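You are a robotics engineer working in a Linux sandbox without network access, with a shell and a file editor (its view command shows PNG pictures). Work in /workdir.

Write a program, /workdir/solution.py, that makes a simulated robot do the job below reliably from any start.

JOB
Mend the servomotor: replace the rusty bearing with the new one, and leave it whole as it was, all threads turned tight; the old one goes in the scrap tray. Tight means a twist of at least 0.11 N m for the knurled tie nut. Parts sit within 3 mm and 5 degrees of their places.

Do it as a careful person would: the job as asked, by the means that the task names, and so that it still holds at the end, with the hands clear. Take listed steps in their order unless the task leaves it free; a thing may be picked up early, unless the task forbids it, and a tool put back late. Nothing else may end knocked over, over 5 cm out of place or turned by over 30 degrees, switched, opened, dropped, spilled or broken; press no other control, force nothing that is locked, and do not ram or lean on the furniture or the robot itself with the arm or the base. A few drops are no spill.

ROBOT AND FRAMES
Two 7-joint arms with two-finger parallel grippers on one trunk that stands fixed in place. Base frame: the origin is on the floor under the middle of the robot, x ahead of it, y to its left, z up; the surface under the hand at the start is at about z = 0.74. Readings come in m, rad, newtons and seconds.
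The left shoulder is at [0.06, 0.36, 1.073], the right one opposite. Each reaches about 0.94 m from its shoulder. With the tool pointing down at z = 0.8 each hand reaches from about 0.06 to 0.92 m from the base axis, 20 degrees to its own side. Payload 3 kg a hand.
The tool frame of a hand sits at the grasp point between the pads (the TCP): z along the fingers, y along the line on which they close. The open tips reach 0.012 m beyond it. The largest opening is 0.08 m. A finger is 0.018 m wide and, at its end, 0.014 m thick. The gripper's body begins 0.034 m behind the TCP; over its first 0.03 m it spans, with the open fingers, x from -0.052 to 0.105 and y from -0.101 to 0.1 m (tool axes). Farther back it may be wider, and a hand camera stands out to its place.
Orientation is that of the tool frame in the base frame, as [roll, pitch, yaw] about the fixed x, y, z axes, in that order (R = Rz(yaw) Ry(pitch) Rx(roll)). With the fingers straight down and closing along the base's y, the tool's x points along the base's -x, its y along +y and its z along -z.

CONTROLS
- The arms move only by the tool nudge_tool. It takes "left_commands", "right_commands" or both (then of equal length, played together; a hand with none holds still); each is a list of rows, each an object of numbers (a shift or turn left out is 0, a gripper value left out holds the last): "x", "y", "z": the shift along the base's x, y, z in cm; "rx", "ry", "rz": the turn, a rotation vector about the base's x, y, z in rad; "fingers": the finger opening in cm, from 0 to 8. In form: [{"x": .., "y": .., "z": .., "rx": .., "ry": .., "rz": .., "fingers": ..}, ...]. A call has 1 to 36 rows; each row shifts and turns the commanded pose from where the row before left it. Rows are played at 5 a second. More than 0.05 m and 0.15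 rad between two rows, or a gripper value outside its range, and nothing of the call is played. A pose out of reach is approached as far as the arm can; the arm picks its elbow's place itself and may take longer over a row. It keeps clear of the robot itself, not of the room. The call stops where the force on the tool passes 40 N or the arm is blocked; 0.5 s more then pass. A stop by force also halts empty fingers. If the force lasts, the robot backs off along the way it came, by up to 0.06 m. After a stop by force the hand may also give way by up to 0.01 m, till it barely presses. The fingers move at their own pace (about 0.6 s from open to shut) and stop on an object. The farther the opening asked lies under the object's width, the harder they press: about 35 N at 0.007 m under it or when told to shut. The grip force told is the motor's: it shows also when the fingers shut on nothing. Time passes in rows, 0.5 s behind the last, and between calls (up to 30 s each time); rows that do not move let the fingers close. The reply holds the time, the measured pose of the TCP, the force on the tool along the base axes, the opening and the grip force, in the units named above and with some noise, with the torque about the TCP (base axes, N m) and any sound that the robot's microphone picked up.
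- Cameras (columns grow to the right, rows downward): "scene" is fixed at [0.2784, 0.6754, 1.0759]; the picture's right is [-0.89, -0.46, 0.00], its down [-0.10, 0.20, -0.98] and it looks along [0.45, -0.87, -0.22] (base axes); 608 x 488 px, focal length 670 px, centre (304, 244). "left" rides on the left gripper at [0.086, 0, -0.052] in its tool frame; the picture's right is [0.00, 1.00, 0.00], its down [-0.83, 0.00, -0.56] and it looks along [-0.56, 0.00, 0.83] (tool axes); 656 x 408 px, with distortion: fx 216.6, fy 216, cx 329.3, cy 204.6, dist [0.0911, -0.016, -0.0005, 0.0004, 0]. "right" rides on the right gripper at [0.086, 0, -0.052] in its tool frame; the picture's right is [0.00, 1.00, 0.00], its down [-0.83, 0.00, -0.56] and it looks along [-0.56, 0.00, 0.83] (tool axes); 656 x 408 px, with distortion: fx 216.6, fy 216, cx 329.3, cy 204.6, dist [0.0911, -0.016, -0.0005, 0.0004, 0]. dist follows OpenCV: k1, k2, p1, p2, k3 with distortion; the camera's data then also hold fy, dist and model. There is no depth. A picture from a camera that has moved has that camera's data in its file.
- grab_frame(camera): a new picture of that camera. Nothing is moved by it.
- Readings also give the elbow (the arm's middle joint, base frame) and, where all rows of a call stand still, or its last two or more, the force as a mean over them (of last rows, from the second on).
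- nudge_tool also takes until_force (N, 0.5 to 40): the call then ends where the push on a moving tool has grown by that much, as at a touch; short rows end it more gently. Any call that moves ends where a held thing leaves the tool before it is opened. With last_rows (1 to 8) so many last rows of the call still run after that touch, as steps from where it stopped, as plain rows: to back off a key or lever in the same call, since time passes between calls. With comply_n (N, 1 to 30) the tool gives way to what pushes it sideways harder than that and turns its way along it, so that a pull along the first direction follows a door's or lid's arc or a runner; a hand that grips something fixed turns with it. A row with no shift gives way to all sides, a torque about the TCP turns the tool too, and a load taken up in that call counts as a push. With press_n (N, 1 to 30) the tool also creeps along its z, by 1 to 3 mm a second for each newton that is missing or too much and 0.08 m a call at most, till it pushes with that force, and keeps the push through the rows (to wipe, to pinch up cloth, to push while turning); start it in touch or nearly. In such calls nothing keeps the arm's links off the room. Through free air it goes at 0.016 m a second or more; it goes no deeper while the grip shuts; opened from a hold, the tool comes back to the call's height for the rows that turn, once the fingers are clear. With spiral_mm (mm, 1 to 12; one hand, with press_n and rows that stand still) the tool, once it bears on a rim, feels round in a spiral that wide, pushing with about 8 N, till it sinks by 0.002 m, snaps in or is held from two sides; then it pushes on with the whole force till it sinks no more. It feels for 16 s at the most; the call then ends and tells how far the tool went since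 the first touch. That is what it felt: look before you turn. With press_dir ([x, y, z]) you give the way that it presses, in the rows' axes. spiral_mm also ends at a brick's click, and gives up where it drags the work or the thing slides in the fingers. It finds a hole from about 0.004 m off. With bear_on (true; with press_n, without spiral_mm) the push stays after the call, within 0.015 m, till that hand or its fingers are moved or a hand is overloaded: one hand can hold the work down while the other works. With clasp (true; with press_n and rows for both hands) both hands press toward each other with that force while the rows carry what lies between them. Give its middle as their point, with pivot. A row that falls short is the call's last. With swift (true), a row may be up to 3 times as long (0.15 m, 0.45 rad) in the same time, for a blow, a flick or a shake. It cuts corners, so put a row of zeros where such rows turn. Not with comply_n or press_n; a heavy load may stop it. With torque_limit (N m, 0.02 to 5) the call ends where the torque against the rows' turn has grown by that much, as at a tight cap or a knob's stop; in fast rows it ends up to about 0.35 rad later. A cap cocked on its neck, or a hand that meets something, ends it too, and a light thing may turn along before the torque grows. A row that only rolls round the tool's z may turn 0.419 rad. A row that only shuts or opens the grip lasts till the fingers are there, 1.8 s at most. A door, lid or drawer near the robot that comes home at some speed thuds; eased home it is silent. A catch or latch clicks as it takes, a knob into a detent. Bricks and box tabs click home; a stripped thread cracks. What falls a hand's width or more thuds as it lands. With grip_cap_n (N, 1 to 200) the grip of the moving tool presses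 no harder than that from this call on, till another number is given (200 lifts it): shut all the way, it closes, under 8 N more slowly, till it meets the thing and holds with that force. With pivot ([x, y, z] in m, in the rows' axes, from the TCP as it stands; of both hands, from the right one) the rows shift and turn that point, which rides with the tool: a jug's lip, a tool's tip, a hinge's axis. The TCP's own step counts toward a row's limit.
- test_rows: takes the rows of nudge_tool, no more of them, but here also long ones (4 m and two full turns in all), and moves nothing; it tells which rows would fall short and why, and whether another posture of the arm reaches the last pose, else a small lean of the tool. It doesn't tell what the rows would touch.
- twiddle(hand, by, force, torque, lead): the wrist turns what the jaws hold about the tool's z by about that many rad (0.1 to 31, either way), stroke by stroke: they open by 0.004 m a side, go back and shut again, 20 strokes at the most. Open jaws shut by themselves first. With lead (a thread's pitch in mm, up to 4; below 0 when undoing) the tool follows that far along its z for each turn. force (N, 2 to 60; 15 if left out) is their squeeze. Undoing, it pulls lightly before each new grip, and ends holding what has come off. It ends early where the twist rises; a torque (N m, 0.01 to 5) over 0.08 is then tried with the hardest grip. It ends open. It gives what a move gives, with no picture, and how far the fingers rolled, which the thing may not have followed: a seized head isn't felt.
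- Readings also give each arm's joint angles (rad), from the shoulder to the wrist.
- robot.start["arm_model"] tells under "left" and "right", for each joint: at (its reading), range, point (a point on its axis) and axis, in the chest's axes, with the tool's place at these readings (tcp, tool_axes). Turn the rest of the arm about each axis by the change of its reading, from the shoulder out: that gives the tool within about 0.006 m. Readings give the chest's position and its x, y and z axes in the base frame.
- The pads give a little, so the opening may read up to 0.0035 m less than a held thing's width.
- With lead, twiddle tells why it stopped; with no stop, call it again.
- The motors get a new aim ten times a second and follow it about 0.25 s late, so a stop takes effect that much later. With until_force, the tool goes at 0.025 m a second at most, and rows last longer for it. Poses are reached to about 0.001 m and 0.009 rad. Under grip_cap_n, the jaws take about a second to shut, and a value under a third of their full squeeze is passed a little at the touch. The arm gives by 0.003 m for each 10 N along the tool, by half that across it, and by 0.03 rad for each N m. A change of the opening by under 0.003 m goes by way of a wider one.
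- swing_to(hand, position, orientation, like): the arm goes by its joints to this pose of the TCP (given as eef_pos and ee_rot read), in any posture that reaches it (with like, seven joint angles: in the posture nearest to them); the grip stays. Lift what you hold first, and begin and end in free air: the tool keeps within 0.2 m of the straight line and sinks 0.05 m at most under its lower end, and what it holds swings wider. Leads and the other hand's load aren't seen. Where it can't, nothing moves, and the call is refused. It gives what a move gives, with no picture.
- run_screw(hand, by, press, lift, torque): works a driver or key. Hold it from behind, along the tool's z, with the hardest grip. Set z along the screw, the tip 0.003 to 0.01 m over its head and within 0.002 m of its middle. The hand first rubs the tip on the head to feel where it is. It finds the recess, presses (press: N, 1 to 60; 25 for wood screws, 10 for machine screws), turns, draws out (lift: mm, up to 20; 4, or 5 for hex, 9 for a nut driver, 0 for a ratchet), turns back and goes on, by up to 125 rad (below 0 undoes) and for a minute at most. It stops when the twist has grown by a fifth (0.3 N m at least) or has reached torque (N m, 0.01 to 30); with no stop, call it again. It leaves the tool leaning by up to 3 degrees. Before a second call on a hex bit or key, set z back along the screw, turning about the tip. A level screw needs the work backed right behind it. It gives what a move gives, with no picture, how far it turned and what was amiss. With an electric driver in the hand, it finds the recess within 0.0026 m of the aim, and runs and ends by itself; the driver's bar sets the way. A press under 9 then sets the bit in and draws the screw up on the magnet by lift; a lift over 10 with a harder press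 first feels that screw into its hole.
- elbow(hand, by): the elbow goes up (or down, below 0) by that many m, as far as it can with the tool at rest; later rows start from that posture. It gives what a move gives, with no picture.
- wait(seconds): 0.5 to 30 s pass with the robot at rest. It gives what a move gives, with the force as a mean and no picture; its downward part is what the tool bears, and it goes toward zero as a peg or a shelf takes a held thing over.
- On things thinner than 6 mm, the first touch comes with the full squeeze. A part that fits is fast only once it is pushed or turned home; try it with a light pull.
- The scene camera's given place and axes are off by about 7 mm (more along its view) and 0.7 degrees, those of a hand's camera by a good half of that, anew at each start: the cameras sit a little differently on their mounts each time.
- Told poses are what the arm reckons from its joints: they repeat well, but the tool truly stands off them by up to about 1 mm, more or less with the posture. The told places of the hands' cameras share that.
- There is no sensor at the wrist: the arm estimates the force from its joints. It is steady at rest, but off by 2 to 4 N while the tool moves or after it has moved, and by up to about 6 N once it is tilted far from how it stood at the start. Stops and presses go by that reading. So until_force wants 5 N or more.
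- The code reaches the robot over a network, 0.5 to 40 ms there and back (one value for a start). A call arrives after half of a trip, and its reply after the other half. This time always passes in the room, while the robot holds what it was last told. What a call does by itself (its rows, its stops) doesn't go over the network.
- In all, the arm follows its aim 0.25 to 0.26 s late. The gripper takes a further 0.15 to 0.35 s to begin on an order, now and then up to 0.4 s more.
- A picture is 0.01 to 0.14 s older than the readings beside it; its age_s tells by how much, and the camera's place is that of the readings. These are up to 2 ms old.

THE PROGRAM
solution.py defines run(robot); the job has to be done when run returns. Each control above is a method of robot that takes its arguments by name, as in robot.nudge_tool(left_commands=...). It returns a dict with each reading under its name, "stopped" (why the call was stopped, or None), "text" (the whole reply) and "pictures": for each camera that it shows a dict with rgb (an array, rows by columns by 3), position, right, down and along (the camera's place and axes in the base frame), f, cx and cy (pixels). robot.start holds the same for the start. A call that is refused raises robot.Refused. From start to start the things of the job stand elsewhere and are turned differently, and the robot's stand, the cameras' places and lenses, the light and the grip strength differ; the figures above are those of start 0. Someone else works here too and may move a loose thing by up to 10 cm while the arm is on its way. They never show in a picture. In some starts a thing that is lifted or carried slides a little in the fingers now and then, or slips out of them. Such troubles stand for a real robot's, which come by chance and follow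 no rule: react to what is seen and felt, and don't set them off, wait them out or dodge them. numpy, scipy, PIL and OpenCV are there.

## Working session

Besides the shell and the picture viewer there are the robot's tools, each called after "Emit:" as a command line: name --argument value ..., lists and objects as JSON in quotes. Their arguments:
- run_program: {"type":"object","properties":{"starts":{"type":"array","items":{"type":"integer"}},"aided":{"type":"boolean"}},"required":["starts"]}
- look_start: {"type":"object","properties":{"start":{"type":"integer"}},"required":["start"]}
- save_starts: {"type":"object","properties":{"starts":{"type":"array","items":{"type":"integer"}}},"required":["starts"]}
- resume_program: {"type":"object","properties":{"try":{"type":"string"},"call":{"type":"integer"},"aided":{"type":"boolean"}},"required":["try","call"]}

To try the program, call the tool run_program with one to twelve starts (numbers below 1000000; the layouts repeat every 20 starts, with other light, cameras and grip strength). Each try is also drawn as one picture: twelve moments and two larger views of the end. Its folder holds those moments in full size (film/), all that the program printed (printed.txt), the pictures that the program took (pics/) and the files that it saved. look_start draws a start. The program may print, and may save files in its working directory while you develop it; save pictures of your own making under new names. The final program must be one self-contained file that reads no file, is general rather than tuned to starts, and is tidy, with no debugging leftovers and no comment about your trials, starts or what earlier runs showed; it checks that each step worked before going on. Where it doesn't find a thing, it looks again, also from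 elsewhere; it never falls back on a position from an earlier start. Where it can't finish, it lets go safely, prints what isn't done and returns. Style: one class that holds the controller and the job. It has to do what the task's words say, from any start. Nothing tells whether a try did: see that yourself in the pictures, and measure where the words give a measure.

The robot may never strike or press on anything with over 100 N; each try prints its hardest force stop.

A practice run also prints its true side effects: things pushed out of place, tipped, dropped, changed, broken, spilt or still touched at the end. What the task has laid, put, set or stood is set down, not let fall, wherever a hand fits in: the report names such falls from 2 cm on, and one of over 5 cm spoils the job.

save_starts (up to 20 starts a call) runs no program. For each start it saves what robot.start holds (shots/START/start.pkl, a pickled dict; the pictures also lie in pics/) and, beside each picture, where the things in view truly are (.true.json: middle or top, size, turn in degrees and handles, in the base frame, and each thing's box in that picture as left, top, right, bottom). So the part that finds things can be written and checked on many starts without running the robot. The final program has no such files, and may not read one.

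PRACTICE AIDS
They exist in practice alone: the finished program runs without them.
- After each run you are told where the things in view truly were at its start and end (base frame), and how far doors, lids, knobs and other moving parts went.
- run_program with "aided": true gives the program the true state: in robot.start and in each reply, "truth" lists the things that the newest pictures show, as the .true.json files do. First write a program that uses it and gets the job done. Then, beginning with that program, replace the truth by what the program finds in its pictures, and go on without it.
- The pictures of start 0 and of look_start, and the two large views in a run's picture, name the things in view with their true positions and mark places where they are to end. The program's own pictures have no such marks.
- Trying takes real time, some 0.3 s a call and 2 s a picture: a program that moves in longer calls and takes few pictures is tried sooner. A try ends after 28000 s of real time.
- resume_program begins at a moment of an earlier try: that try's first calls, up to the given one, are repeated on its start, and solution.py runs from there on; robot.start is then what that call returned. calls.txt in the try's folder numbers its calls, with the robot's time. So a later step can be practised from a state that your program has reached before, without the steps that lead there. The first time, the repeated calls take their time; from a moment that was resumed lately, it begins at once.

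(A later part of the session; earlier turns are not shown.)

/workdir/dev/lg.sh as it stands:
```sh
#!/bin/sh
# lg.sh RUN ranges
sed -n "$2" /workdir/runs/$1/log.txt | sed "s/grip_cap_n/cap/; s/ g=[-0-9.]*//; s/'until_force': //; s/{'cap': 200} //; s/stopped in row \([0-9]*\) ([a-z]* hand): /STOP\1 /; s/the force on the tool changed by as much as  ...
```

```bash
cd /workdir; f(){ n=$(grep -n "$2" runs/$1/log.txt | head -1 | cut -d: -f1); dev/lg.sh $1 "$((n-$3)),$((n+$4))p" 200; echo; }; f 025_start34 "TROUBLE" 15 16; f 025_start35 "TROUBLE the first" 22 8
```

```text
LOOK v022_hover
 MATCH track stand q=0.60 [576.8 83. 739.1] h=67 t=0 err=[ -1.2 -0. -45.9] yaw=-113.0 tilt=0
 PLAN cap [576.8 83. 817.1] [-23. 0.] 0.071 crowd 0.0
pick t=299.7 p=[576.4 83. 862.3] e=[-0.4 0. 0.2] yaw=-23 pitch=-0 F=[0.1, -0.7, 0.1] w=0.0707 q7=0.175 
pick {10} t=302.0 p=[576.8 82.9 816.9] e=[-0. -0.1 -0.2] yaw=-23 pitch=-0 F=[1.1, -0.6, 0.9] w=0.0707 q7=0.192 
pick t=303.4 p=[576.8 82.8 816.9] e=[-0. -0.2 -0.2] yaw=-23 pitch=-0 F=[1.1, -0.4, 0.6] w=0.0578 q7=0.192 
pick {15} t=304.7 p=[576.5 83.1 829.5] e=[-0.3 0.1 0.4] yaw=-23 pitch=-0 F=[0.9, -0.6, -0.8] w=0.0578 q7=0.187 
pick t=306.0 p=[576. 83.5 883.9] e=[-0.8 0.5 -0.2] yaw=-23 pitch=-0 F=[0.6, -0.1, -1.1] w=0.0578 q7=0.166 
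bring t=308.6 p=[727.7 284. 806.4] e=[-0.2 -0.1 0.3] yaw=11 pitch=0 F=[1.4, -0.8, -1.8] w=0.0578 q7=0.304 
bring t=310.5 p=[728.5 284. 800.3] e=[ 0.6 -0.1 0.4] yaw=11 pitch=0 F=[0.5, -0.5, -1.5] w=0.0578 q7=0.304 
LOOK v023_bring
 GRASP cap [0.1 0. 5.7] slid=-0.1 lean=-0 err=[-0.6 -1. -1.4] yaw=-79.0 tilt=0
 MATCH track board q=0.45 [665.3 317.9 739.1] h=-80 t=0 err=[ -0.7 -1.1 -10.9] yaw=-79.0 tilt=0
bring t=311.6 p=[727.3 284.5 788.3] e=[-0.2 0.9 -0.5] yaw=11 pitch=0 F=[0.5, -0.4, -1.8] w=0.0578 q7=0.304 
lower {7} t=312.9 p=[727.6 284.3 781.8] e=[ 0.1 0.7 12. ] yaw=11 pitch=0 F=[0.5, 0.4, 1.6] w=0.0578 q7=0.302 STOP4 the force on the tool changed by as much as was asked; the commanded pose now lies on
## TROUBLE something is in the way of the cap
make_safe t=313.8 p=[726.9 283.9 805.5] e=[-0.6 0.3 -0.6] yaw=10 pitch=0 F=[-0.4, 0.3, -2.7] w=0.0578 q7=0.297 
lay_on_mat t=316.8 p=[420.6 -24.4 822.9] e=[ 0.5 0.6 -1. ] yaw=0 pitch=-0 F=[-0.7, -0.2, -0.8] w=0.0578 q7=0.927 
lay_on_mat t=317.9 p=[419.8 -24.5 798.9] e=[-0.3 0.5 -0.9] yaw=0 pitch=0 F=[0.5, 0.0, 0.1] w=0.0578 q7=0.937 
LOOK v024_lay_on_mat
 GRASP cap [ 0.1 -0. 5.4] slid=-0.2 lean=-0 err=[-1.3 -0.5 -1.5] yaw=-90.0 tilt=0
lower {7} t=320.1 p=[420.1 -24.8 760. ] e=[ 0.2 -0. -0.5] yaw=0 pitch=0 F=[-0.2, 0.4, -1.5] w=0.0578 q7=0.956 
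lower {6} t=321.8 p=[420.4 -25.1 755.1] e=[ 0.5 -0.3 6.6] yaw=0 pitch=0 F=[1.2, 0.0, 0.4] w=0.0578 q7=0.958 STOP6 the force on the tool changed by as much as was asked; the commanded pose now lies on 
lower t=322.5 p=[420.3 -24.8 755.6] e=[ 0.4 -0. -0.2] yaw=0 pitch=0 F=[1.3, 0.1, -1.1] w=0.0578 q7=0.958 
let_go t=323.4 p=[420.3 -24.8 755.7] e=[ 0.4 -0. -0.1] yaw=0 pitch=0 F=[0.9, 0.4, 0.0] w=0.0718 q7=0.958 
let_go t=324.7 p=[420.5 -24.3 790.8] e=[ 0.6 0.5 -0. ] yaw=0 pitch=0 F=[0.1, -0.4, 0.1] w=0.0718 q7=0.939 
## search cap
 PLAN cap [420.2 -24.8 756.2] [0. 0.] 0.071 crowd 0.0
hover t=325.5 p=[420.4 -24.6 823.5] e=[ 0.5 0.2 -0.4] yaw=0 pitch=-0 F=[1.8, 0.7, 0.4] w=0.0718 q7=0.922 
hover t=328.4 p=[419.9 -24.6 824.2] e=[-0.3 0.2 0.1] yaw=-90 pitch=-0 F=[0.9, -0.8, -0.2] w=0.0718 q7=-0.485 
hover t=329.5 p=[419.8 -24.5 790.7] e=[-0.4 0.3 -0.5] yaw=-90 pitch=-0 F=[2.2, -0.4, 0.0] w=0.0718 q7=-0.433 
LOOK v025_hover

hover t=497.8 p=[626.9 348.9 806.6] e=[-0.4 -0.5 -0.6] yaw=-11 pitch=0 F=[0.0, -2.1, -0.2] w=0.03 q7=-0.154 
hover t=498.9 p=[626.7 349. 800.9] e=[-0.6 -0.4 -0.3] yaw=-10 pitch=0 F=[0.1, -1.1, 0.4] w=0.03 q7=-0.148 
LOOK v043_hover
 MATCH find first nut q=0.82 [627.5 349.4 758.7] h=82 t=0 err=[ 0.5 -0.6 0.7] yaw=-137.0 tilt=0
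 PLAN first nut [627.5 349.4 766.2] [-10. 0.] 0.03 crowd 0.0
pick t=500.2 p=[627.3 349. 801.2] e=[-0.2 -0.4 0.2] yaw=-10 pitch=0 F=[0.0, -0.9, 0.2] w=0.03 q7=-0.148 
pick {10} t=502.1 p=[627.7 348.9 766. ] e=[ 0.2 -0.5 -0.2] yaw=-10 pitch=0 F=[0.4, -0.9, -0.4] w=0.03 q7=-0.145 ['nut -137.0 0.758 0']
pick t=503.2 p=[627.6 348.9 765.8] e=[ 0.1 -0.5 -0.4] yaw=-10 pitch=0 F=[0.3, -0.9, -0.4] w=0.016 q7=-0.145 ['nut -136.0 0.759 0']
pick {15} t=504.6 p=[627.2 349. 777.7] e=[-0.3 -0.4 -0.5] yaw=-10 pitch=0 F=[0.3, -0.9, -1.7] w=0.016 q7=-0.147 ['nut -136.0 0.77 0']
pick t=505.5 p=[627.4 349.3 807. ] e=[-0.1 -0.1 -0.2] yaw=-10 pitch=0 F=[-0.1, -0.8, -1.1] w=0.016 q7=-0.148 ['nut -136.0 0.8 0']
bring t=508.2 p=[637.1 -50. 884.5] e=[-0.7 0.2 -0.7] yaw=11 pitch=-0 F=[0.2, -0.8, -1.0] w=0.016 q7=0.84 ['nut -115.0 0.877 0']
bring t=509.4 p=[636.9 -50.1 862.5] e=[-0.9 0.1 -0.3] yaw=12 pitch=0 F=[-0.1, -1.1, -0.7] w=0.016 q7=0.846 ['nut -114.0 0.855 0']
LOOK v044_bring
 GRASP first nut [0.1 0. 6.7] slid=-0.4 lean=-0 err=[ 0.8 -0.2 0.8] yaw=-114.0 tilt=0
 MATCH track stand q=0.56 [655.8 -22.5 740.2] h=102 t=0 err=[ 0.8 -0.5 -44.8] yaw=-77.0 tilt=0
bring t=510.5 p=[637.9 -50.2 851.4] e=[0. 0.1 0. ] yaw=12 pitch=0 F=[-0.6, -0.5, 0.4] w=0.016 q7=0.846 ['nut -114.0 0.842 1']
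slip_on {7} t=511.8 p=[638.2 -50.3 845.6] e=[0.3 0. 7.2] yaw=12 pitch=0 F=[-0.2, -0.6, 0.3] w=0.016 q7=0.846 STOP4 the force on the tool changed by as much as was asked; the commanded pose now lies on
slip_on {'press_n': 8, 'spiral_mm': 3, 'press_dir': [0, 0, -1]} t=515.2 p=[638.1 -50.2 845.5] e=[ 0.2 0.1 -0.1] yaw=12 pitch=-0 F=[0.6, -0.4, 0.4] w=0.016 q7=0.85 STOP3 it sank and bears again, or is 
slip_on {7} t=516.3 p=[638.1 -50.2 845.5] e=[0. 0. 7.1] yaw=12 pitch=-0 F=[0.5, -0.2, 0.7] w=0.016 q7=0.85 STOP3 the force on the tool changed by as much as was asked; the commanded pose now lies on t
slip_on {'press_n': 8, 'spiral_mm': 3, 'press_dir': [0, 0, -1]} t=522.2 p=[638.2 -50.2 845.3] e=[ 0.1 0. -0.2] yaw=12 pitch=-1 F=[0.1, -0.3, 0.8] w=0.016 q7=0.852 STOP3 it sank and bears again, or is 
slip_on {7} t=523.3 p=[638.2 -50.2 845.3] e=[0. 0. 6.9] yaw=12 pitch=-1 F=[0.4, -0.5, 0.2] w=0.016 q7=0.852 STOP3 the force on the tool changed by as much as was asked; the commanded pose now lies on 
slip_on {'press_n': 8, 'spiral_mm': 3, 'press_dir': [0, 0, -1]} t=527.0 p=[638.2 -50.2 845.3] e=[0. 0. 0.] yaw=12 pitch=-1 F=[1.0, -1.5, 0.4] w=0.016 q7=0.853 STOP3 it sank and bears again, or is held
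## TROUBLE the first nut does not slide on
make_safe t=527.9 p=[638.5 -49.3 885. ] e=[ 0.3 0.9 -0.2] yaw=12 pitch=0 F=[0.1, -1.5, 0.1] w=0.0158 q7=0.845 ['nut -115.0 0.87 3']
bring t=530.7 p=[626.3 349.3 806.9] e=[-0.8 0.6 -0.3] yaw=-7 pitch=0 F=[-1.4, -1.5, 0.2] w=0.0156 q7=-0.093 ['nut -135.0 0.789 3']
bring t=531.8 p=[627.3 349.3 801.7] e=[0.2 0.6 0.3] yaw=-7 pitch=0 F=[-0.3, -1.5, 0.0] w=0.0156 q7=-0.091 ['nut -135.0 0.784 3']
LOOK v045_bring
 GRASP first nut [ 0.1 0. 17.8] slid=11.1 lean=-5 err=[ 1.1 -0.7 -0.1] yaw=-135.0 tilt=3
 MATCH track board q=0.62 [653.1 315.6 740.2] h=-87 t=0 err=[ 0.1 -1.4 -9.8] yaw=-87.0 tilt=0
bring t=532.7 p=[625.1 349.6 801.7] e=[-0. 0. 0.3] yaw=-7 pitch=-5 F=[-0.3, -1.7, 0.2] w=0.0156 q7=-0.108 ['nut -135.0 0.784 2']
lower {7} t=534.1 p=[624.9 349.4 782.5] e=[-0.2 -0.2 0.1] yaw=-7 pitch=-5 F=[-0.7, -1.9, -1.1] w=0.0156 q7=-0.106 ['nut -135.0 0.765 2']
```

```bash
cd /workdir; ls; ls dev runs; wc -l dev/p*.py; cat dev/mk.sh; cat dev/p1.py
```

```text
__pycache__
dev
pics
runs
shots
solution.py
start0
dev:
aided.py
base.py
c1.py
debug.py
drops.py
e1.py
e10.py
e11.py
e12.py
e2.py
e3.py
e4.py
e5.py
e6.py
e7.py
e8.py
e9.py
ed.py
g.py
geo.py
h.py
lg.sh
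mk.sh
mont.py
p1.bak
p1.py
p2.bak
p2.py
p3.bak
p3.py
resume.py
sum.py
t1.py
t_a.py
t_cal.py
t_col.py
t_ex.py
t_geo.py
t_geo2.py
t_held.py
t_ly.py
t_map.py
t_part.py
t_plan.py
t_seat.py
t_sp.py
t_survey.py
t_survey2.py
v.py
vis.py

runs:
002_start3
003_start3
004_start3
005_start3
006_start3
007_start3
008_start3
009_start3
010_start3
011_start3
012_start3
013_start3
014_start0
014_start1
014_start2
014_start4
014_start5
014_start6
014_start7
014_start8
015_start4
015_start8
016_start3
016_start8
017_start0
017_start1
017_start13
017_start14
017_start19
017_start2
017_start3
017_start5
017_start6
017_start7
017_start8
017_start9
018_start0
018_start3
019_start1
019_start10
019_start11
019_start2
019_start4
019_start5
019_start6
019_start7
019_start8
019_start9
020_start12
020_start13
020_start14
020_start15
020_start16
020_start17
020_start18
020_start19
020_start2
020_start3
021_start4
022_start0
022_start1
022_start14
022_start17
022_start4
022_start5
022_start6
022_start7
022_start9
023_start1
023_start14
023_start4
023_start6
023_start9
024_start1
024_start11
024_start14
024_start16
024_start3
024_start4
024_start8
024_start9
025_start20
025_start22
025_start23
025_start29
025_start32
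025_start34
025_start35
025_start38
  607 dev/p1.py
  314 dev/p2.py
  374 dev/p3.py
 1295 total
#!/bin/sh
cd /workdir; cat dev/p1.py dev/p2.py dev/p3.py "$@" > solution.py; python -m py_compile solution.py && wc -l solution.py
"""Replaces the rusty bearing of the servomotor, guided by the hand cameras and by touch.

Poses are 4 x 4 matrices in the base frame. Every thing is a list of upright rounded boxes in mm, given as
(x, y, half length, half width, corner radius, bottom, top); a box without height is a mark on a face.
The edges of these boxes are fitted to the pictures, and the same boxes tell where the fingers have room.
"""
import functools
import itertools
import math

import cv2
import numpy as np
from scipy.spatial.transform import Rotation

MM = 0.001
UP = np.array([0.0, 0.0, 1.0])


def disc(radius, bottom, top=None, x=0.0, y=0.0):
    return x, y, radius, radius, radius, bottom, bottom if top is None else top


def placed(position, turn=(0.0, 0.0, 0.0)):
    pose = np.eye(4)
    pose[:3, :3], pose[:3, 3] = Rotation.from_euler('xyz', turn).as_matrix(), position
    return pose


def turned(vector):
    return Rotation.from_rotvec(vector).as_matrix()


def hand_pose(position, yaw, pitch):
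    """The tool points down; a positive pitch raises the side of the camera."""
    return placed(position, (0, math.pi + pitch, yaw))


def shifted(pose, shift):
    return placed(shift) @ pose


def to_world(pose, points):
    return points @ pose[:3, :3].T + pose[:3, 3]


def to_local(pose, points):
    return (points - pose[:3, 3]) @ pose[:3, :3]


def heading(pose):
    return math.atan2(-pose[0, 1], pose[1, 1])


def tilt(pose):
    return math.acos(np.clip(pose[2, 2], -1, 1))


def wrap(angle, middle=0.0, period=2 * math.pi):
    return middle + (angle - middle + period / 2) % period - period / 2


def best(matches):
    """Of pairs of a pose and a score, the one that scores highest."""
    return max(matches, key=lambda match: match[1], default=(None, 0.0))


def apart(pose, other):
    """The distance between two poses, seen from above."""
    return math.dist(pose[:2, 3], other[:2, 3])


def circle(count):
    angle = np.arange(count) * 2 * math.pi / count
    return np.c_[np.cos(angle), np.sin(angle)]


def grid(radius, step, heights=(0.0,)):
    ticks = step * np.arange(-round(radius / step), round(radius / step) + 1)
    return np.array([(x, y, z) for x in ticks for y in ticks for z in heights if math.hypot(x, y) < 1.05 * radius])


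@functools.lru_cache(maxsize=1000)
def rims(box):
    """Points on the lower and the upper rim of a box, in mm, and the direction of the rim at each."""
    x, y, a, b, r, bottom, top = box
    if a == r:
        rim = r * circle(int(12 + 3 * r))
        along = rim[:, ::-1] * (-1, 1) / r
    else:
        u, v = (np.linspace(r + 1 - half, half - r - 1, int(half / 2))[:, None] for half in (a, b))
        rim = np.concatenate([np.r_[u * (1, 0) + (0, s * b), v * (0, 1) + (s * a, 0)] for s in (-1, 1)])
        along = np.tile(np.repeat(np.eye(2), (len(u), len(v)), 0), (2, 1))
    levels = sorted({bottom, top})
    return (np.concatenate([np.c_[rim + (x, y), np.full(len(rim), z)] for z in levels]),
            np.tile(np.c_[along, np.zeros(len(rim))], (len(levels), 1)))


def rim_points(things):
    return np.concatenate([np.empty((0, 3)), *(to_world(pose, MM * np.concatenate([rims(box)[0] for box in boxes]))
                                               for boxes, pose in things if boxes)])


def depth_of_tips(pitch):
    """How far the finger tips reach below the tool's point."""
    return TIPS * math.cos(pitch) + 0.009 * abs(math.sin(pitch))


def beside(u, v, box):
    """How far places are outside of a box as seen from above, in mm; below zero within it."""
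    x, y, a, b, r = box[:5]
    du, dv = abs(u - x) - a + r, abs(v - y) - b + r
    return np.hypot(du.clip(0), dv.clip(0)) + np.maximum(du, dv).clip(None, 0) - r


def hand_shape(width, opening):
    """The fingers on their way from open to this width, the body with its plug, the wrist and the camera."""
    inner, way = round(width / 2 / MM, 1), round((opening - width) / 4 / MM, 1)
    fingers = [(0, side * (inner + way + b), a, way + b, 0, bottom, top) for side in (-1, 1)
               for a, b, bottom, top in ((9, 7.5, 5, 12), (9, 9, -4, 5), (9, 12, -15, -4), (10, 14, -34, -15))]
    return [*fingers, (0, 0, 25, 101, 5, -45, -34), (0, 0, 33, 101, 5, -100, -45), (-26, 0, 26, 24, 2, -100, -44),
            disc(50, -170, -100), (66, 0, 16, 25, 2, -90, -37), (93, 0, 12, 25, 2, -90, -45)]


OVER = placed(0, (math.pi, 0, 0))
STUDS = ((-23.5, 23.5), (23.5, -23.5))
NUT = [disc(8.4, -3.5, 9.5), disc(5, -9.5, -3.5), disc(2.4, 9.5), disc(2.4, -9.5)]
SHAPES = {
    'stand': [(0, 0, 70.5, 55.5, 0.5, 0, 14.5), (0, 0, 29, 29, 3, 14.5, 28.5), (0, 0, 28.8, 28.8, 3, 28.5, 62),
              disc(20, 62), disc(6, 62, 66), disc(4, 66, 87.5), disc(3.2, 87.5, 102), disc(2.3, 103),
              *(disc(2.5, 62, 90, x, y) for x, y in STUDS), *((x, 0, 9.5, 14, 0.5, 14.5, 24) for x in (-38.5, 38.5))],
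    'board': [(0, 0, 110, 110, 0.5, 0, 9), disc(10, 9, 21, -70, 70), disc(4, 21, 21, -70, 70),
              *(disc(6, 9, 15, x, -60) for x in (-70, 0, 70)), *(disc(3.8, 15, 21, x, -60) for x in (-70, 0, 70)),
              *(disc(2.2, 9, 14, x, y) for x, y in ((70, -4), (0, 0), (-70, 0)))],
    'tray': [(0, 0, 52, 42, 0.5, 0, 4), *((x, 0, 1.5, 45, 0.2, 0, 24) for x in (-53.5, 53.5)),
             *((0, y, 55, 1.5, 0.2, 0, 24) for y in (-43.5, 43.5))],
    'pulley': [disc(10, -9, 9), disc(10, -3), disc(3.2, 9), disc(3.2, -9)],
    'first nut': NUT,
    'second nut': NUT,
    'cap': [(0, 0, 29, 29, 3, -10, 10), disc(16.6, 10, 11.5), disc(5.2, 11.5),
            *(disc(2.6, z, z, x, y) for x in (-23.5, 23.5) for y in (-23.5, 23.5) for z in (-10, 10)), disc(11.2, -10)],
    'spacer': [disc(8, -3, 3), disc(4.2, 3), disc(4.2, -3)],
    'rusty bearing': [disc(11, -3.5, 3.5), disc(4.1, 3.5), disc(4.1, -3.5)],
    'new bearing': [disc(11, -3.5, 3.5), *(disc(r, z) for r in (4.1, 6.2, 9) for z in (-3.5, 3.5))],
}
FURNITURE = ('stand', 'board', 'tray')
NUTS = ('first nut', 'second nut')
RINGS = ('spacer', 'rusty bearing', 'new bearing')

# The middle of each part on the whole motor, in mm in the frame of the stand.
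SEATS = {'rusty bearing': (0, 0, 69.5), 'new bearing': (0, 0, 69.5), 'spacer': (0, 0, 76), 'cap': (0, 0, 72),
         'first nut': (*STUDS[0], 91.5), 'second nut': (*STUDS[1], 91.5), 'pulley': (0, 0, 97)}

# Colours as the logarithms of red over green, blue over green and brightness, relative to the green mat.
MAT, WOOD, RED, STEEL = (0, 0, 0), (0.39, -0.21, -0.1), (1.2, 0.03, -0.45), (0.25, 0.08, 0)
BRASS, RUST, BLUE = (0.42, -0.58, -0.3), (0.6, -0.1, -1.0), (0.1, 0.3, -0.2)
COLOURS = {'stand': [STEEL], 'board': [WOOD], 'tray': [RED], 'pulley': [RED], 'first nut': [BRASS],
           'second nut': [BRASS], 'cap': [STEEL], 'spacer': [STEEL], 'rusty bearing': [RUST],
           'new bearing': [BLUE, STEEL]}

# How many mm over its middle the tool grips each part.
GRIPS = {'pulley': 6, 'first nut': 7.5, 'second nut': 7.5, 'cap': 6, 'spacer': 10.2, 'rusty bearing': 6.5,
         'new bearing': 6}

# Places on the board, in mm in its frame: the middle of the new bearing on its peg, and where the parts are laid.
SPARE = (70, -60, 18.5)
PARKING = {'pulley': (35, -30), 'first nut': (-35, -25), 'second nut': (-35, 30), 'cap': (45, 55), 'spacer': (0, -90)}

CAMERA = np.array([0.086, 0, -0.052])  # in the frame of the tool
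PADS = 0.001             # by how much the opening reads under the width of a held part
TIPS = 0.012             # from the tool's point to the finger tips
MOTOR_FACE, STUD_TOP, SHAFT_TOP, MOTOR_TOP = 0.062, 0.090, 0.103, 0.106
THREAD = 0.005           # from a loose nut on its stud down to the cap
THREAD_TURN = 43.0       # radians over that way
HIGH, LOW = 0.145, 0.065  # height of the tool over the table on its ways, at the motor and away from it
WRIST = (-3.23, 1.66)    # range of the last joint, less a margin
EASY = [0, 0, 0, 2.2, 0, 1.0, 0]  # joint angles with the elbow up and the shoulder untwisted
REACH = 0.79             # from a shoulder, seen from above
LEAN, STEEP = 0.58, 0.9  # most pitch for setting down, and the pitch for gripping a part that has fallen over
UPRIGHT = 0.25           # most tilt of a part in the hand that is made up for on the motor
TRIES = 5

# How far a part is expected to be off a guess in x, y, z and about these axes, lying level or in any way.
LEVEL, FREE = (0.002, 0.002, 0, 0, 0, 0.1), (0.002, 0.002, 0.002, 0.1, 0.1, 0.1)


class MotorRepair:
    def __init__(self, robot):
        self.robot, self.state = robot, robot.start
        self.table = 0.74
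        self.mount = {'left': np.zeros(6), 'right': np.zeros(6)}
        self.mat = {}
        self.poses = {}
        self.fitted = {'rusty bearing', 'spacer', 'cap', 'pulley', *NUTS}
        self.lost = {}
        self.held, self.grasp, self.width = None, np.eye(4), 0.0
        self.bumps, self.doubts, self.tried = [], [], []
        self.undone = dict.fromkeys(NUTS, 0.0)
        self.aim = {}
        for self.hand in ('right', 'left'):
            self.resync()

    # ---- Readings and the model of the work place

    @property
    def side(self):
        return 1 if self.hand == 'left' else -1

    def read(self, key):
        return self.state[f'{self.hand}_{key}']

    def tool(self):
        return placed(self.read('eef_pos'), self.read('ee_rot'))

    def seat(self, name):
        return self.poses['stand'] @ placed(np.array(SEATS[name]) * MM)

    def where(self, name):
        if name == self.held:
            return self.tool() @ self.grasp
        return self.seat(name) if name in self.fitted else self.poses[name]

    def shape(self, name, without=()):
        """The boxes of a thing; those of the stand include the parts that are on the motor."""
        boxes = list(SHAPES[name])
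        for part in sorted(self.fitted.difference(without)) if name == 'stand' else ():
            u, v, w = SEATS[part]
            boxes += [(x + u, y + v, a, b, r, bottom + w, top + w) for x, y, a, b, r, bottom, top in SHAPES[part]]
        return boxes

    def things(self, *without):
        """Shape and pose of all that is known to stand on the table."""
        return [(self.shape(name, without), pose) for name, pose in self.poses.items() if name not in without]

    @staticmethod
    def extent(name):
        """Radius of a part, and the height of its middle over its foot."""
        return SHAPES[name][0][2] * MM, -min(box[5] for box in SHAPES[name]) * MM

    @staticmethod
    def clearance(points, things):
        """The distance from each point to the nearest box, below zero inside of one."""
        nearest = np.full(points.shape[:-1], 1.0)
        for boxes, pose in things:
            u, v, w = np.moveaxis(to_local(pose, points) / MM, -1, 0)
            for *box, bottom, top in boxes:
                if top > bottom:
                    side, over = beside(u, v, box), np.maximum(bottom - w, w - top)
                    gap = np.hypot(side.clip(0), over.clip(0)) + np.maximum(side, over).clip(None, 0)
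                    nearest = np.minimum(nearest, gap * MM)
        return nearest

    def has_room(self, name, pose, shifts=np.zeros(3)):
        """Whether a part in this pose would be outside of all other things, at each of the shifts."""
        ring = to_world(pose, np.c_[0.75 * self.extent(name)[0] * circle(12), np.zeros(12)])
        return self.clearance(np.r_[ring, ring + 0.003 * UP] + shifts[..., None, :], self.things(name)).min(-1) > -MM

    def back(self):
        """How far ahead the furniture reaches; behind that there may be tall things."""
        return max(self.poses[name][0, 3] + SHAPES[name][0][2] * MM for name in FURNITURE if name in self.poses) + 0.03

    def safe_level(self, places, pitch):
        """The least height of the tool over these places: clear of all things, and low so that nothing falls far."""
        level = np.full(len(places), self.table + LOW)
        for name, pose in self.poses.items():
            top = pose[2, 3] + (MOTOR_TOP if name == 'stand' else 0 if name in FURNITURE else self.extent(name)[0])
            gap = np.linalg.norm(places[:, :2] - pose[:2, 3], axis=1) - 0.09 - 0.1 * (abs(pitch) > 0.1)
            level = np.maximum(level, top + HIGH - MOTOR_TOP - 0.6 * gap.clip(0))
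        return level + 0.04 * max(0.0, -pitch)

    def floor(self, points):
        """The height of the face that a part would lie on at each of these places."""
        heights = np.full(points.shape[:-1], self.table)
        for name in FURNITURE:
            u, v, _ = np.moveaxis(to_local(self.poses[name], points) / MM, -1, 0)
            for *box, bottom, top in self.shape(name):
                if top > bottom and min(box[2:4]) > 5:
                    heights = np.maximum(heights, self.table + top * MM * (beside(u, v, box) < 0))
        return heights

    # ---- Pictures

    def make_view(self, picture):
        image = cv2.GaussianBlur(picture['rgb'].astype(np.float32), (0, 0), 0.8)
        red, green, blue = np.moveaxis(np.log(image + 8), -1, 0)
        colour = np.dstack([red - green, blue - green, np.log(image.mean(2) + 8)])
        if self.hand not in self.mat:
            greenish = (colour[..., 0] < -0.08) & (colour[..., 1] < 0.05)
            self.mat[self.hand] = np.median(colour[greenish | ~greenish.any()], 0)
        half = self.read('grip_width') / 2 / MM
        fingers = [(0, side * (half + b - 1), a, b, 0, bottom, top) for side in (-1, 1)
< truncated lines 447-529 >
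...and turn about the axes; six more numbers free the
        mount of the camera in the same way.
        """
        hand, mount = views[0]['hand'], self.mount[views[0]['hand']]
        spread = np.r_[spread, np.zeros(12 - len(spread))]
        free = (np.eye(12) * spread)[spread > 0]

        def moved(amount):
            change, pose = amount @ free, start.copy()
            pose[:3, 3] += axes @ change[:3]
            pose[:3, :3] = turned(axes @ change[3:6]) @ start[:3, :3]
            return pose, mount + change[6:]

        def misses(amount):
            pose, new_mount = moved(amount)
            return np.concatenate([np.sum((self.project(view, to_world(pose, points), new_mount) - edges) * normals, 1)
                                   for view, points, normals, edges, _ in matches])

        amount = np.zeros(len(free))
        for reach in reaches:
            matches = []
            for view in views:
                points, pixels, normals = self.outline(view, boxes, moved(amount)[0], others)
                if len(points) > 8:
                    matches.append((view, points, normals, *self.nearest_edges(view, pixels, normals, reach)))
            if not matches:
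                return start, 0.0
            strength, miss = np.concatenate([match[4] for match in matches]), misses(amount)
            slopes = np.array([(misses(amount + 1e-3 * e) - miss) / 1e-3 for e in np.eye(len(free))]).T
            for _ in range(6):
                weighted = slopes.T * strength / (1 + (4 * miss / reach) ** 2) ** 2
                step = -np.linalg.solve(weighted @ slopes + np.eye(len(free)), weighted @ miss + amount)
                amount, miss = amount + step, miss + slopes @ step
            self.mount[hand] = moved(amount)[1]
        return moved(amount)[0], np.sum(strength * np.exp(-(miss / 0.9) ** 2)) / (len(miss) + 10 * len(views))

    @staticmethod
    def edge_maps(view):
        """How strong an edge each pixel lies on, for eight directions."""
        if 'edges' not in view:
            image = cv2.GaussianBlur(view['image'], (0, 0), 0.7)
            level = cv2.blur(image.mean(2), (7, 7)) + 30
            dx, dy = (cv2.Sobel(image, cv2.CV_32F, *order, scale=0.125) for order in ((1, 0), (0, 1)))
            slopes = [np.linalg.norm(dx * math.cos(angle) + dy * math.sin(angle), axis=2) / level
                      for angle in np.arange(8) * math.pi / 8]
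            edges = [1 - 0.06 / (0.06 + (slopes[i] - slopes[i - 4]).clip(0)) for i in range(8)]
            view['edges'] = np.array([cv2.GaussianBlur(e, (0, 0), 0.6) - 0.7 * cv2.blur(e, (11, 11)) for e in edges])
        return view['edges']

    def scan(self, views, boxes, pose, shifts, others=()):
        """Tries a shape at each of the shifts. Returns the pose that lies best on edges, and its score."""
        score = np.zeros(len(shifts))
        for view in views:
            maps = self.edge_maps(view)
            points, _, normals = self.outline(view, boxes, pose, others)
            keep = slice(None, None, 1 + len(points) // 200)
            pixels = self.project(view, to_world(pose, points[keep]) + shifts[:, None])
            pixels = np.clip(np.rint(pixels), 0, np.array(maps.shape[:0:-1]) - 1).astype(int)
            direction = np.rint(np.arctan2(normals[keep, 1], normals[keep, 0]) * 8 / math.pi).astype(int) % 8
            score += maps[direction, pixels[..., 1], pixels[..., 0]].sum(1) / (len(direction) + 10)
        return shifted(pose, shifts[score.argmax()]), score.max()

    @staticmethod
    def likeness(view, name, pixels):
        """From 0 where these pixels show mat, wood or tray to 1 where they show the thing's colour."""
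        colour = cv2.remap(view['colour'], pixels.astype(np.float32), None, cv2.INTER_LINEAR)
        grounds = [ground for ground in (MAT, WOOD, RED) if ground not in COLOURS[name]]
        own, other = (np.min([np.linalg.norm((colour - c) * (1, 1, 0.2), axis=-1) for c in choice], 0)
                      for choice in (COLOURS[name], grounds))
        return 1 / (1 + (own / (other + 1e-6)) ** 2)

    def patches(self, view, name, radius, height):
        """Points at this height where the picture shows a patch of the thing's colour and size, the best first."""
        step, eye = radius / 5, self.camera(view)[0]
        reach = min(0.7, 40 * radius)
        x, y = np.meshgrid(np.arange(max(0.25, eye[0] - reach), min(0.92, eye[0] + reach), step),
                           np.arange(max(-0.6, eye[1] - reach), min(0.65, eye[1] + reach), step))
        points = np.dstack([x, y, 0 * x + height])
        alike = self.likeness(view, name, self.project(view, points))
        contrast = cv2.GaussianBlur(alike, (0, 0), 3) - cv2.GaussianBlur(alike, (0, 0), 7)
        peaks = (contrast == cv2.dilate(contrast, np.ones((9, 9)))) & (contrast > 0.03)
        points = points[peaks][np.argsort(-contrast[peaks])]
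        return points[self.visible(view, points, [])]

    def tint(self, view, name, pose):
        """How well a part's place has its colour, and how well the ring around that place has."""
        points, pixels, _ = self.outline(view, SHAPES[name][:1], pose, self.things(name))
        if len(points) < 10:
            return 0.0, 0.0
        middle = self.project(view, pose[:3, 3])
        ring = middle + 1.3 * np.linalg.norm(pixels - middle, axis=1).max() * circle(24)
        inside = self.project(view, to_world(pose, 0.75 * points))
        return self.likeness(view, name, inside[None]).mean(), self.likeness(view, name, ring[None]).mean()

    def novelty(self, view, name, pose):
        """From 1 where a part's edges in a picture are its own, to 0 where they are all those of other things."""
        others = self.things(name)
        _, pixels, normals = self.outline(view, SHAPES[name], pose, others)
        if self.on_axis(name, pose) or not len(pixels):
            return 1.0
        shared = np.zeros(len(pixels), bool)
        for thing in others:
            _, known, across = self.outline(view, *thing, others)
            step = pixels[:, None] - known
            shared |= np.any((abs(normals @ across.T) > 0.9) & (abs(np.sum(step * across, 2)) < 2)
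                             & (np.linalg.norm(step, axis=2) < 8), 1)
        return min(1.0, (1 - shared.mean()) / 0.65)

    def on_mat(self, view, point, radius):
        """Whether the picture shows mostly mat round a point, which it does not round things in print."""
        ring = np.c_[circle(24) * radius + point[:2], np.full(24, self.table)]
        colour = cv2.remap(view['colour'], self.project(view, ring[None]).astype(np.float32), None, cv2.INTER_LINEAR)
        return np.mean(np.linalg.norm(colour * (1, 1, 0.1), axis=-1) < 0.12) > 0.55

    def spot_furniture(self, view, name):
        """The best match for the stand, the board or the tray anywhere in a picture."""
        radius, height, turns = {'stand': (0.035, 0.06, np.arange(0, 180, 6)), 'board': (0.11, 0.009, np.arange(0, 360, 4)),
                                 'tray': (0.05, 0.014, np.arange(0, 180, 6))}[name]
        boxes, trials = self.shape(name), []
        for x, y, _ in self.patches(view, name, radius, self.table + height)[:3]:
            trials += [self.scan([view], boxes, placed((x, y, self.table), (0, 0, turn)), grid(0.03, 0.0025))
                       for turn in np.radians(turns)]
        trials.sort(key=lambda trial: -trial[1])
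        fits = [self.fit([view], boxes, pose, (0.005, 0.005, 0.003, 0, 0, 0.05)) for pose, _ in trials[:8]]
        return max(fits, key=lambda fit: fit[1], default=(None, 0.0))

    def calibrate(self, views, pose):
        """Finds the camera's offset on its mount together with the stand, from views of the motor from all round."""
        boxes, seen = self.shape('stand'), []
        for view in views:
            rough = self.scan([view], boxes, pose, grid(0.016, MM, (-0.006, -0.002, 0.002, 0.006)))[0]
            seen.append(self.fit([view], boxes, rough, (0.005, 0.005, 0.005, 0, 0, 0.05))[0])
        effects = np.concatenate([np.c_[np.eye(3)[:, :2], -view['axes'].T] for view in views])
        solved = np.linalg.lstsq(effects, np.concatenate([p[:3, 3] - UP * self.table for p in seen]), rcond=None)[0]
        self.mount[self.hand] = self.mount[self.hand] + np.r_[solved[2:], 0, 0, 0]
        pose = placed((*solved[:2], self.table), (0, 0, heading(seen[0])))
        return self.fit(views, boxes, pose, (0.003, 0.003, 0, 0, 0, 0.03, *[0.004] * 3, *[0.01] * 3), reaches=(4, 3, 2, 2, 2))

    def grounded(self, view, point, height):
        """The place on the line of sight through a point that is this high over the face beneath it."""
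        eye = self.camera(view)[0]
        levels = np.arange(min(0.1, eye[2] - self.table - 0.03), -MM, -0.5 * MM) + self.table
        line = eye + np.outer((eye[2] - levels - height) / (eye[2] - point[2]), point - eye)
        floors = self.floor(line)
        first = np.argmax(floors > levels - 0.25 * MM)
        return np.r_[line[first, :2], floors[first] + height]

    def postures(self, name):
        """The ways a part can lie on a level face: its turn, and the height of its middle."""
        radius, height = self.extent(name)
        rolls, ways = ((0,), 180) if name in RINGS else ((0, math.pi), 360)
        twists = np.radians(range(0, 90, 10)) if name == 'cap' else (0,)
        return ([((roll, 0, twist), height) for roll in rolls for twist in twists]
                + [((math.pi / 2, 0, turn), radius) for turn in np.radians(range(0, ways, 15))])

    def match(self, views, name, pose, spread, **options):
        """Fits a thing near a pose. Returns the pose and how sure it is that the thing is there."""
        pose, quality = self.fit(views, self.shape(name), pose, spread, self.things(name), **options)
        if name in FURNITURE:
            return pose, quality
        tint = max(self.tint(view, name, pose)[0] for view in views)
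        return pose, math.sqrt(quality * tint) * self.has_room(name, pose)

    def spot_part(self, view, name, near):
        """The matches for a loose part anywhere in a picture and in any posture, the best first."""
        radius, found, others = self.extent(name)[0], [], self.things(name)
        points = self.patches(view, name, radius, self.table + 0.015)[:40]
        points = points[np.argsort(np.arange(len(points)) + 60 * np.linalg.norm(points[:, :2] - near[:2], axis=1))]
        points = [point for point in points if self.clearance(self.grounded(view, point, 0.008), others) > MM
                  and (point[0] < self.back() - 0.03 or self.on_mat(view, point, 2.2 * radius))]
        for point in points[:8]:
            trials = [(*self.scan([view], SHAPES[name], placed(self.grounded(view, point, height), turn),
                                  grid(0.8 * radius, MM), others), height) for turn, height in self.postures(name)]
            fits = []
            for pose, _, height in sorted(trials, key=lambda trial: -trial[1])[:4]:
                pose[:3, 3] = self.grounded(view, pose[:3, 3], height)
                fits.append(self.match([view], name, pose, (0.002, 0.002, 0, 0, 0, 0.1)))
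            pose, score = best(fits)
            if self.visible(view, rim_points([(SHAPES[name][:1], pose)]), others).mean() > 0.4:
                found.append((pose, score * self.novelty(view, name, pose) - 0.3 * self.tint(view, name, pose)[1]))
        return sorted(found, key=lambda fit: -fit[1])

    def spot_leaning(self, views, name, pose):
        """The best match near a pose for a part that leans on something, either way up."""
        radius, trials = self.extent(name)[0], []
        shifts = grid(0.6 * radius, radius / 8, radius * np.arange(-2, 7) / 8)
        starts = [np.eye(3)] if name in RINGS else [pose[:3, :3], (pose @ OVER)[:3, :3]]
        angles = np.arange(0.25, 1.3 if name in RINGS else 0.6, 0.25)
        for start, angle, way in itertools.product(starts, angles, np.radians(range(0, 360, 30))):
            leaning = placed(pose[:3, 3])
            leaning[:3, :3] = turned((angle * math.cos(way), angle * math.sin(way), 0)) @ start
            trials.append(self.scan(views, SHAPES[name], leaning, shifts, self.things(name)))
        trials.sort(key=lambda trial: -trial[1])
        reaches = (12, 9, 6, 4, 3, 2) if name == 'cap' else (5, 4, 3, 2, 2)
        return best(self.match(views, name, trial, FREE, reaches=reaches) for trial, _ in trials[:14])

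    def spot_on_motor(self, view, name):
        """The match for a part that has fallen onto the motor: on its top face, or at any height on its own axis."""
        boxes, seat = SHAPES[name], self.seat(name)
        raised = self.scan([view], boxes, seat, np.outer(np.arange(3, 30, 0.5) * MM, UP), self.things(name))[0]
        matches = [(pose, self.match([view], name, pose, [0.0003] * 3)[1]) for pose in (seat, raised)]
        top, shifts = self.poses['stand'] @ placed(UP * (MOTOR_FACE + self.extent(name)[1])), grid(0.032, MM)
        shifts = shifts[self.has_room(name, top, shifts)]
        if name in RINGS and len(shifts):
            matches.append(self.match([view], name, self.scan([view], boxes, top, shifts)[0], LEVEL))
        return best(matches)

    def teeth_up(self, view, pose):
        """The pulley's pose, turned over if need be so that its toothed end is on top of its smooth hub."""
        eye = to_local(pose, self.camera(view)[0])
        angle = math.atan2(eye[1], eye[0]) + np.linspace(-0.7, 0.7, 30)
        roughness = []
        for end in (1, -1):
            points = np.array([np.c_[10 * np.cos(angle), 10 * np.sin(angle), 0 * angle + end * z] for z in (4, 5, 6)])
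            pixels = self.project(view, to_world(pose, points * MM)).astype(np.float32)
            brightness = cv2.remap(view['colour'], pixels, None, cv2.INTER_LINEAR)[..., 2].mean(0)
            roughness.append(np.abs(np.diff(brightness, 2)).mean())
        return pose if roughness[0] > roughness[1] else pose @ OVER

    def see_grasp(self, view):
        """Measures how the held part sits between the pads; it can slide along them and turn about their axis."""
        boxes, tool = SHAPES[self.held], self.tool()
        bare = {**view, 'blockers': view['blockers'][:1]}
        slides = np.outer(np.arange(-3, TIPS / MM + 4, 0.5) * MM, tool[:3, 2])
        fits = []
        for turn in (0, -0.1, 0.1, -0.2, 0.2, -0.35, 0.35):
            grasp = placed(self.grasp[:3, 3], (0, turn, 0))
            grasp[:3, :3] = grasp[:3, :3] @ self.grasp[:3, :3]
            start = self.scan([bare], boxes, tool @ grasp, slides)[0]
            pose, quality = self.fit([bare], boxes, start, (0, 0, 0.001, 0, 0.02, 0), axes=tool[:3, :3], reaches=(3, 2, 2))
            fits.append((pose, quality - 0.15 * math.sqrt(abs(turn))))
        pose, quality = max(fits, key=lambda fit: fit[1])
        if quality > 0.25:
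            self.grasp = np.linalg.inv(tool) @ pose
            view['blockers'][1] = boxes, pose
```

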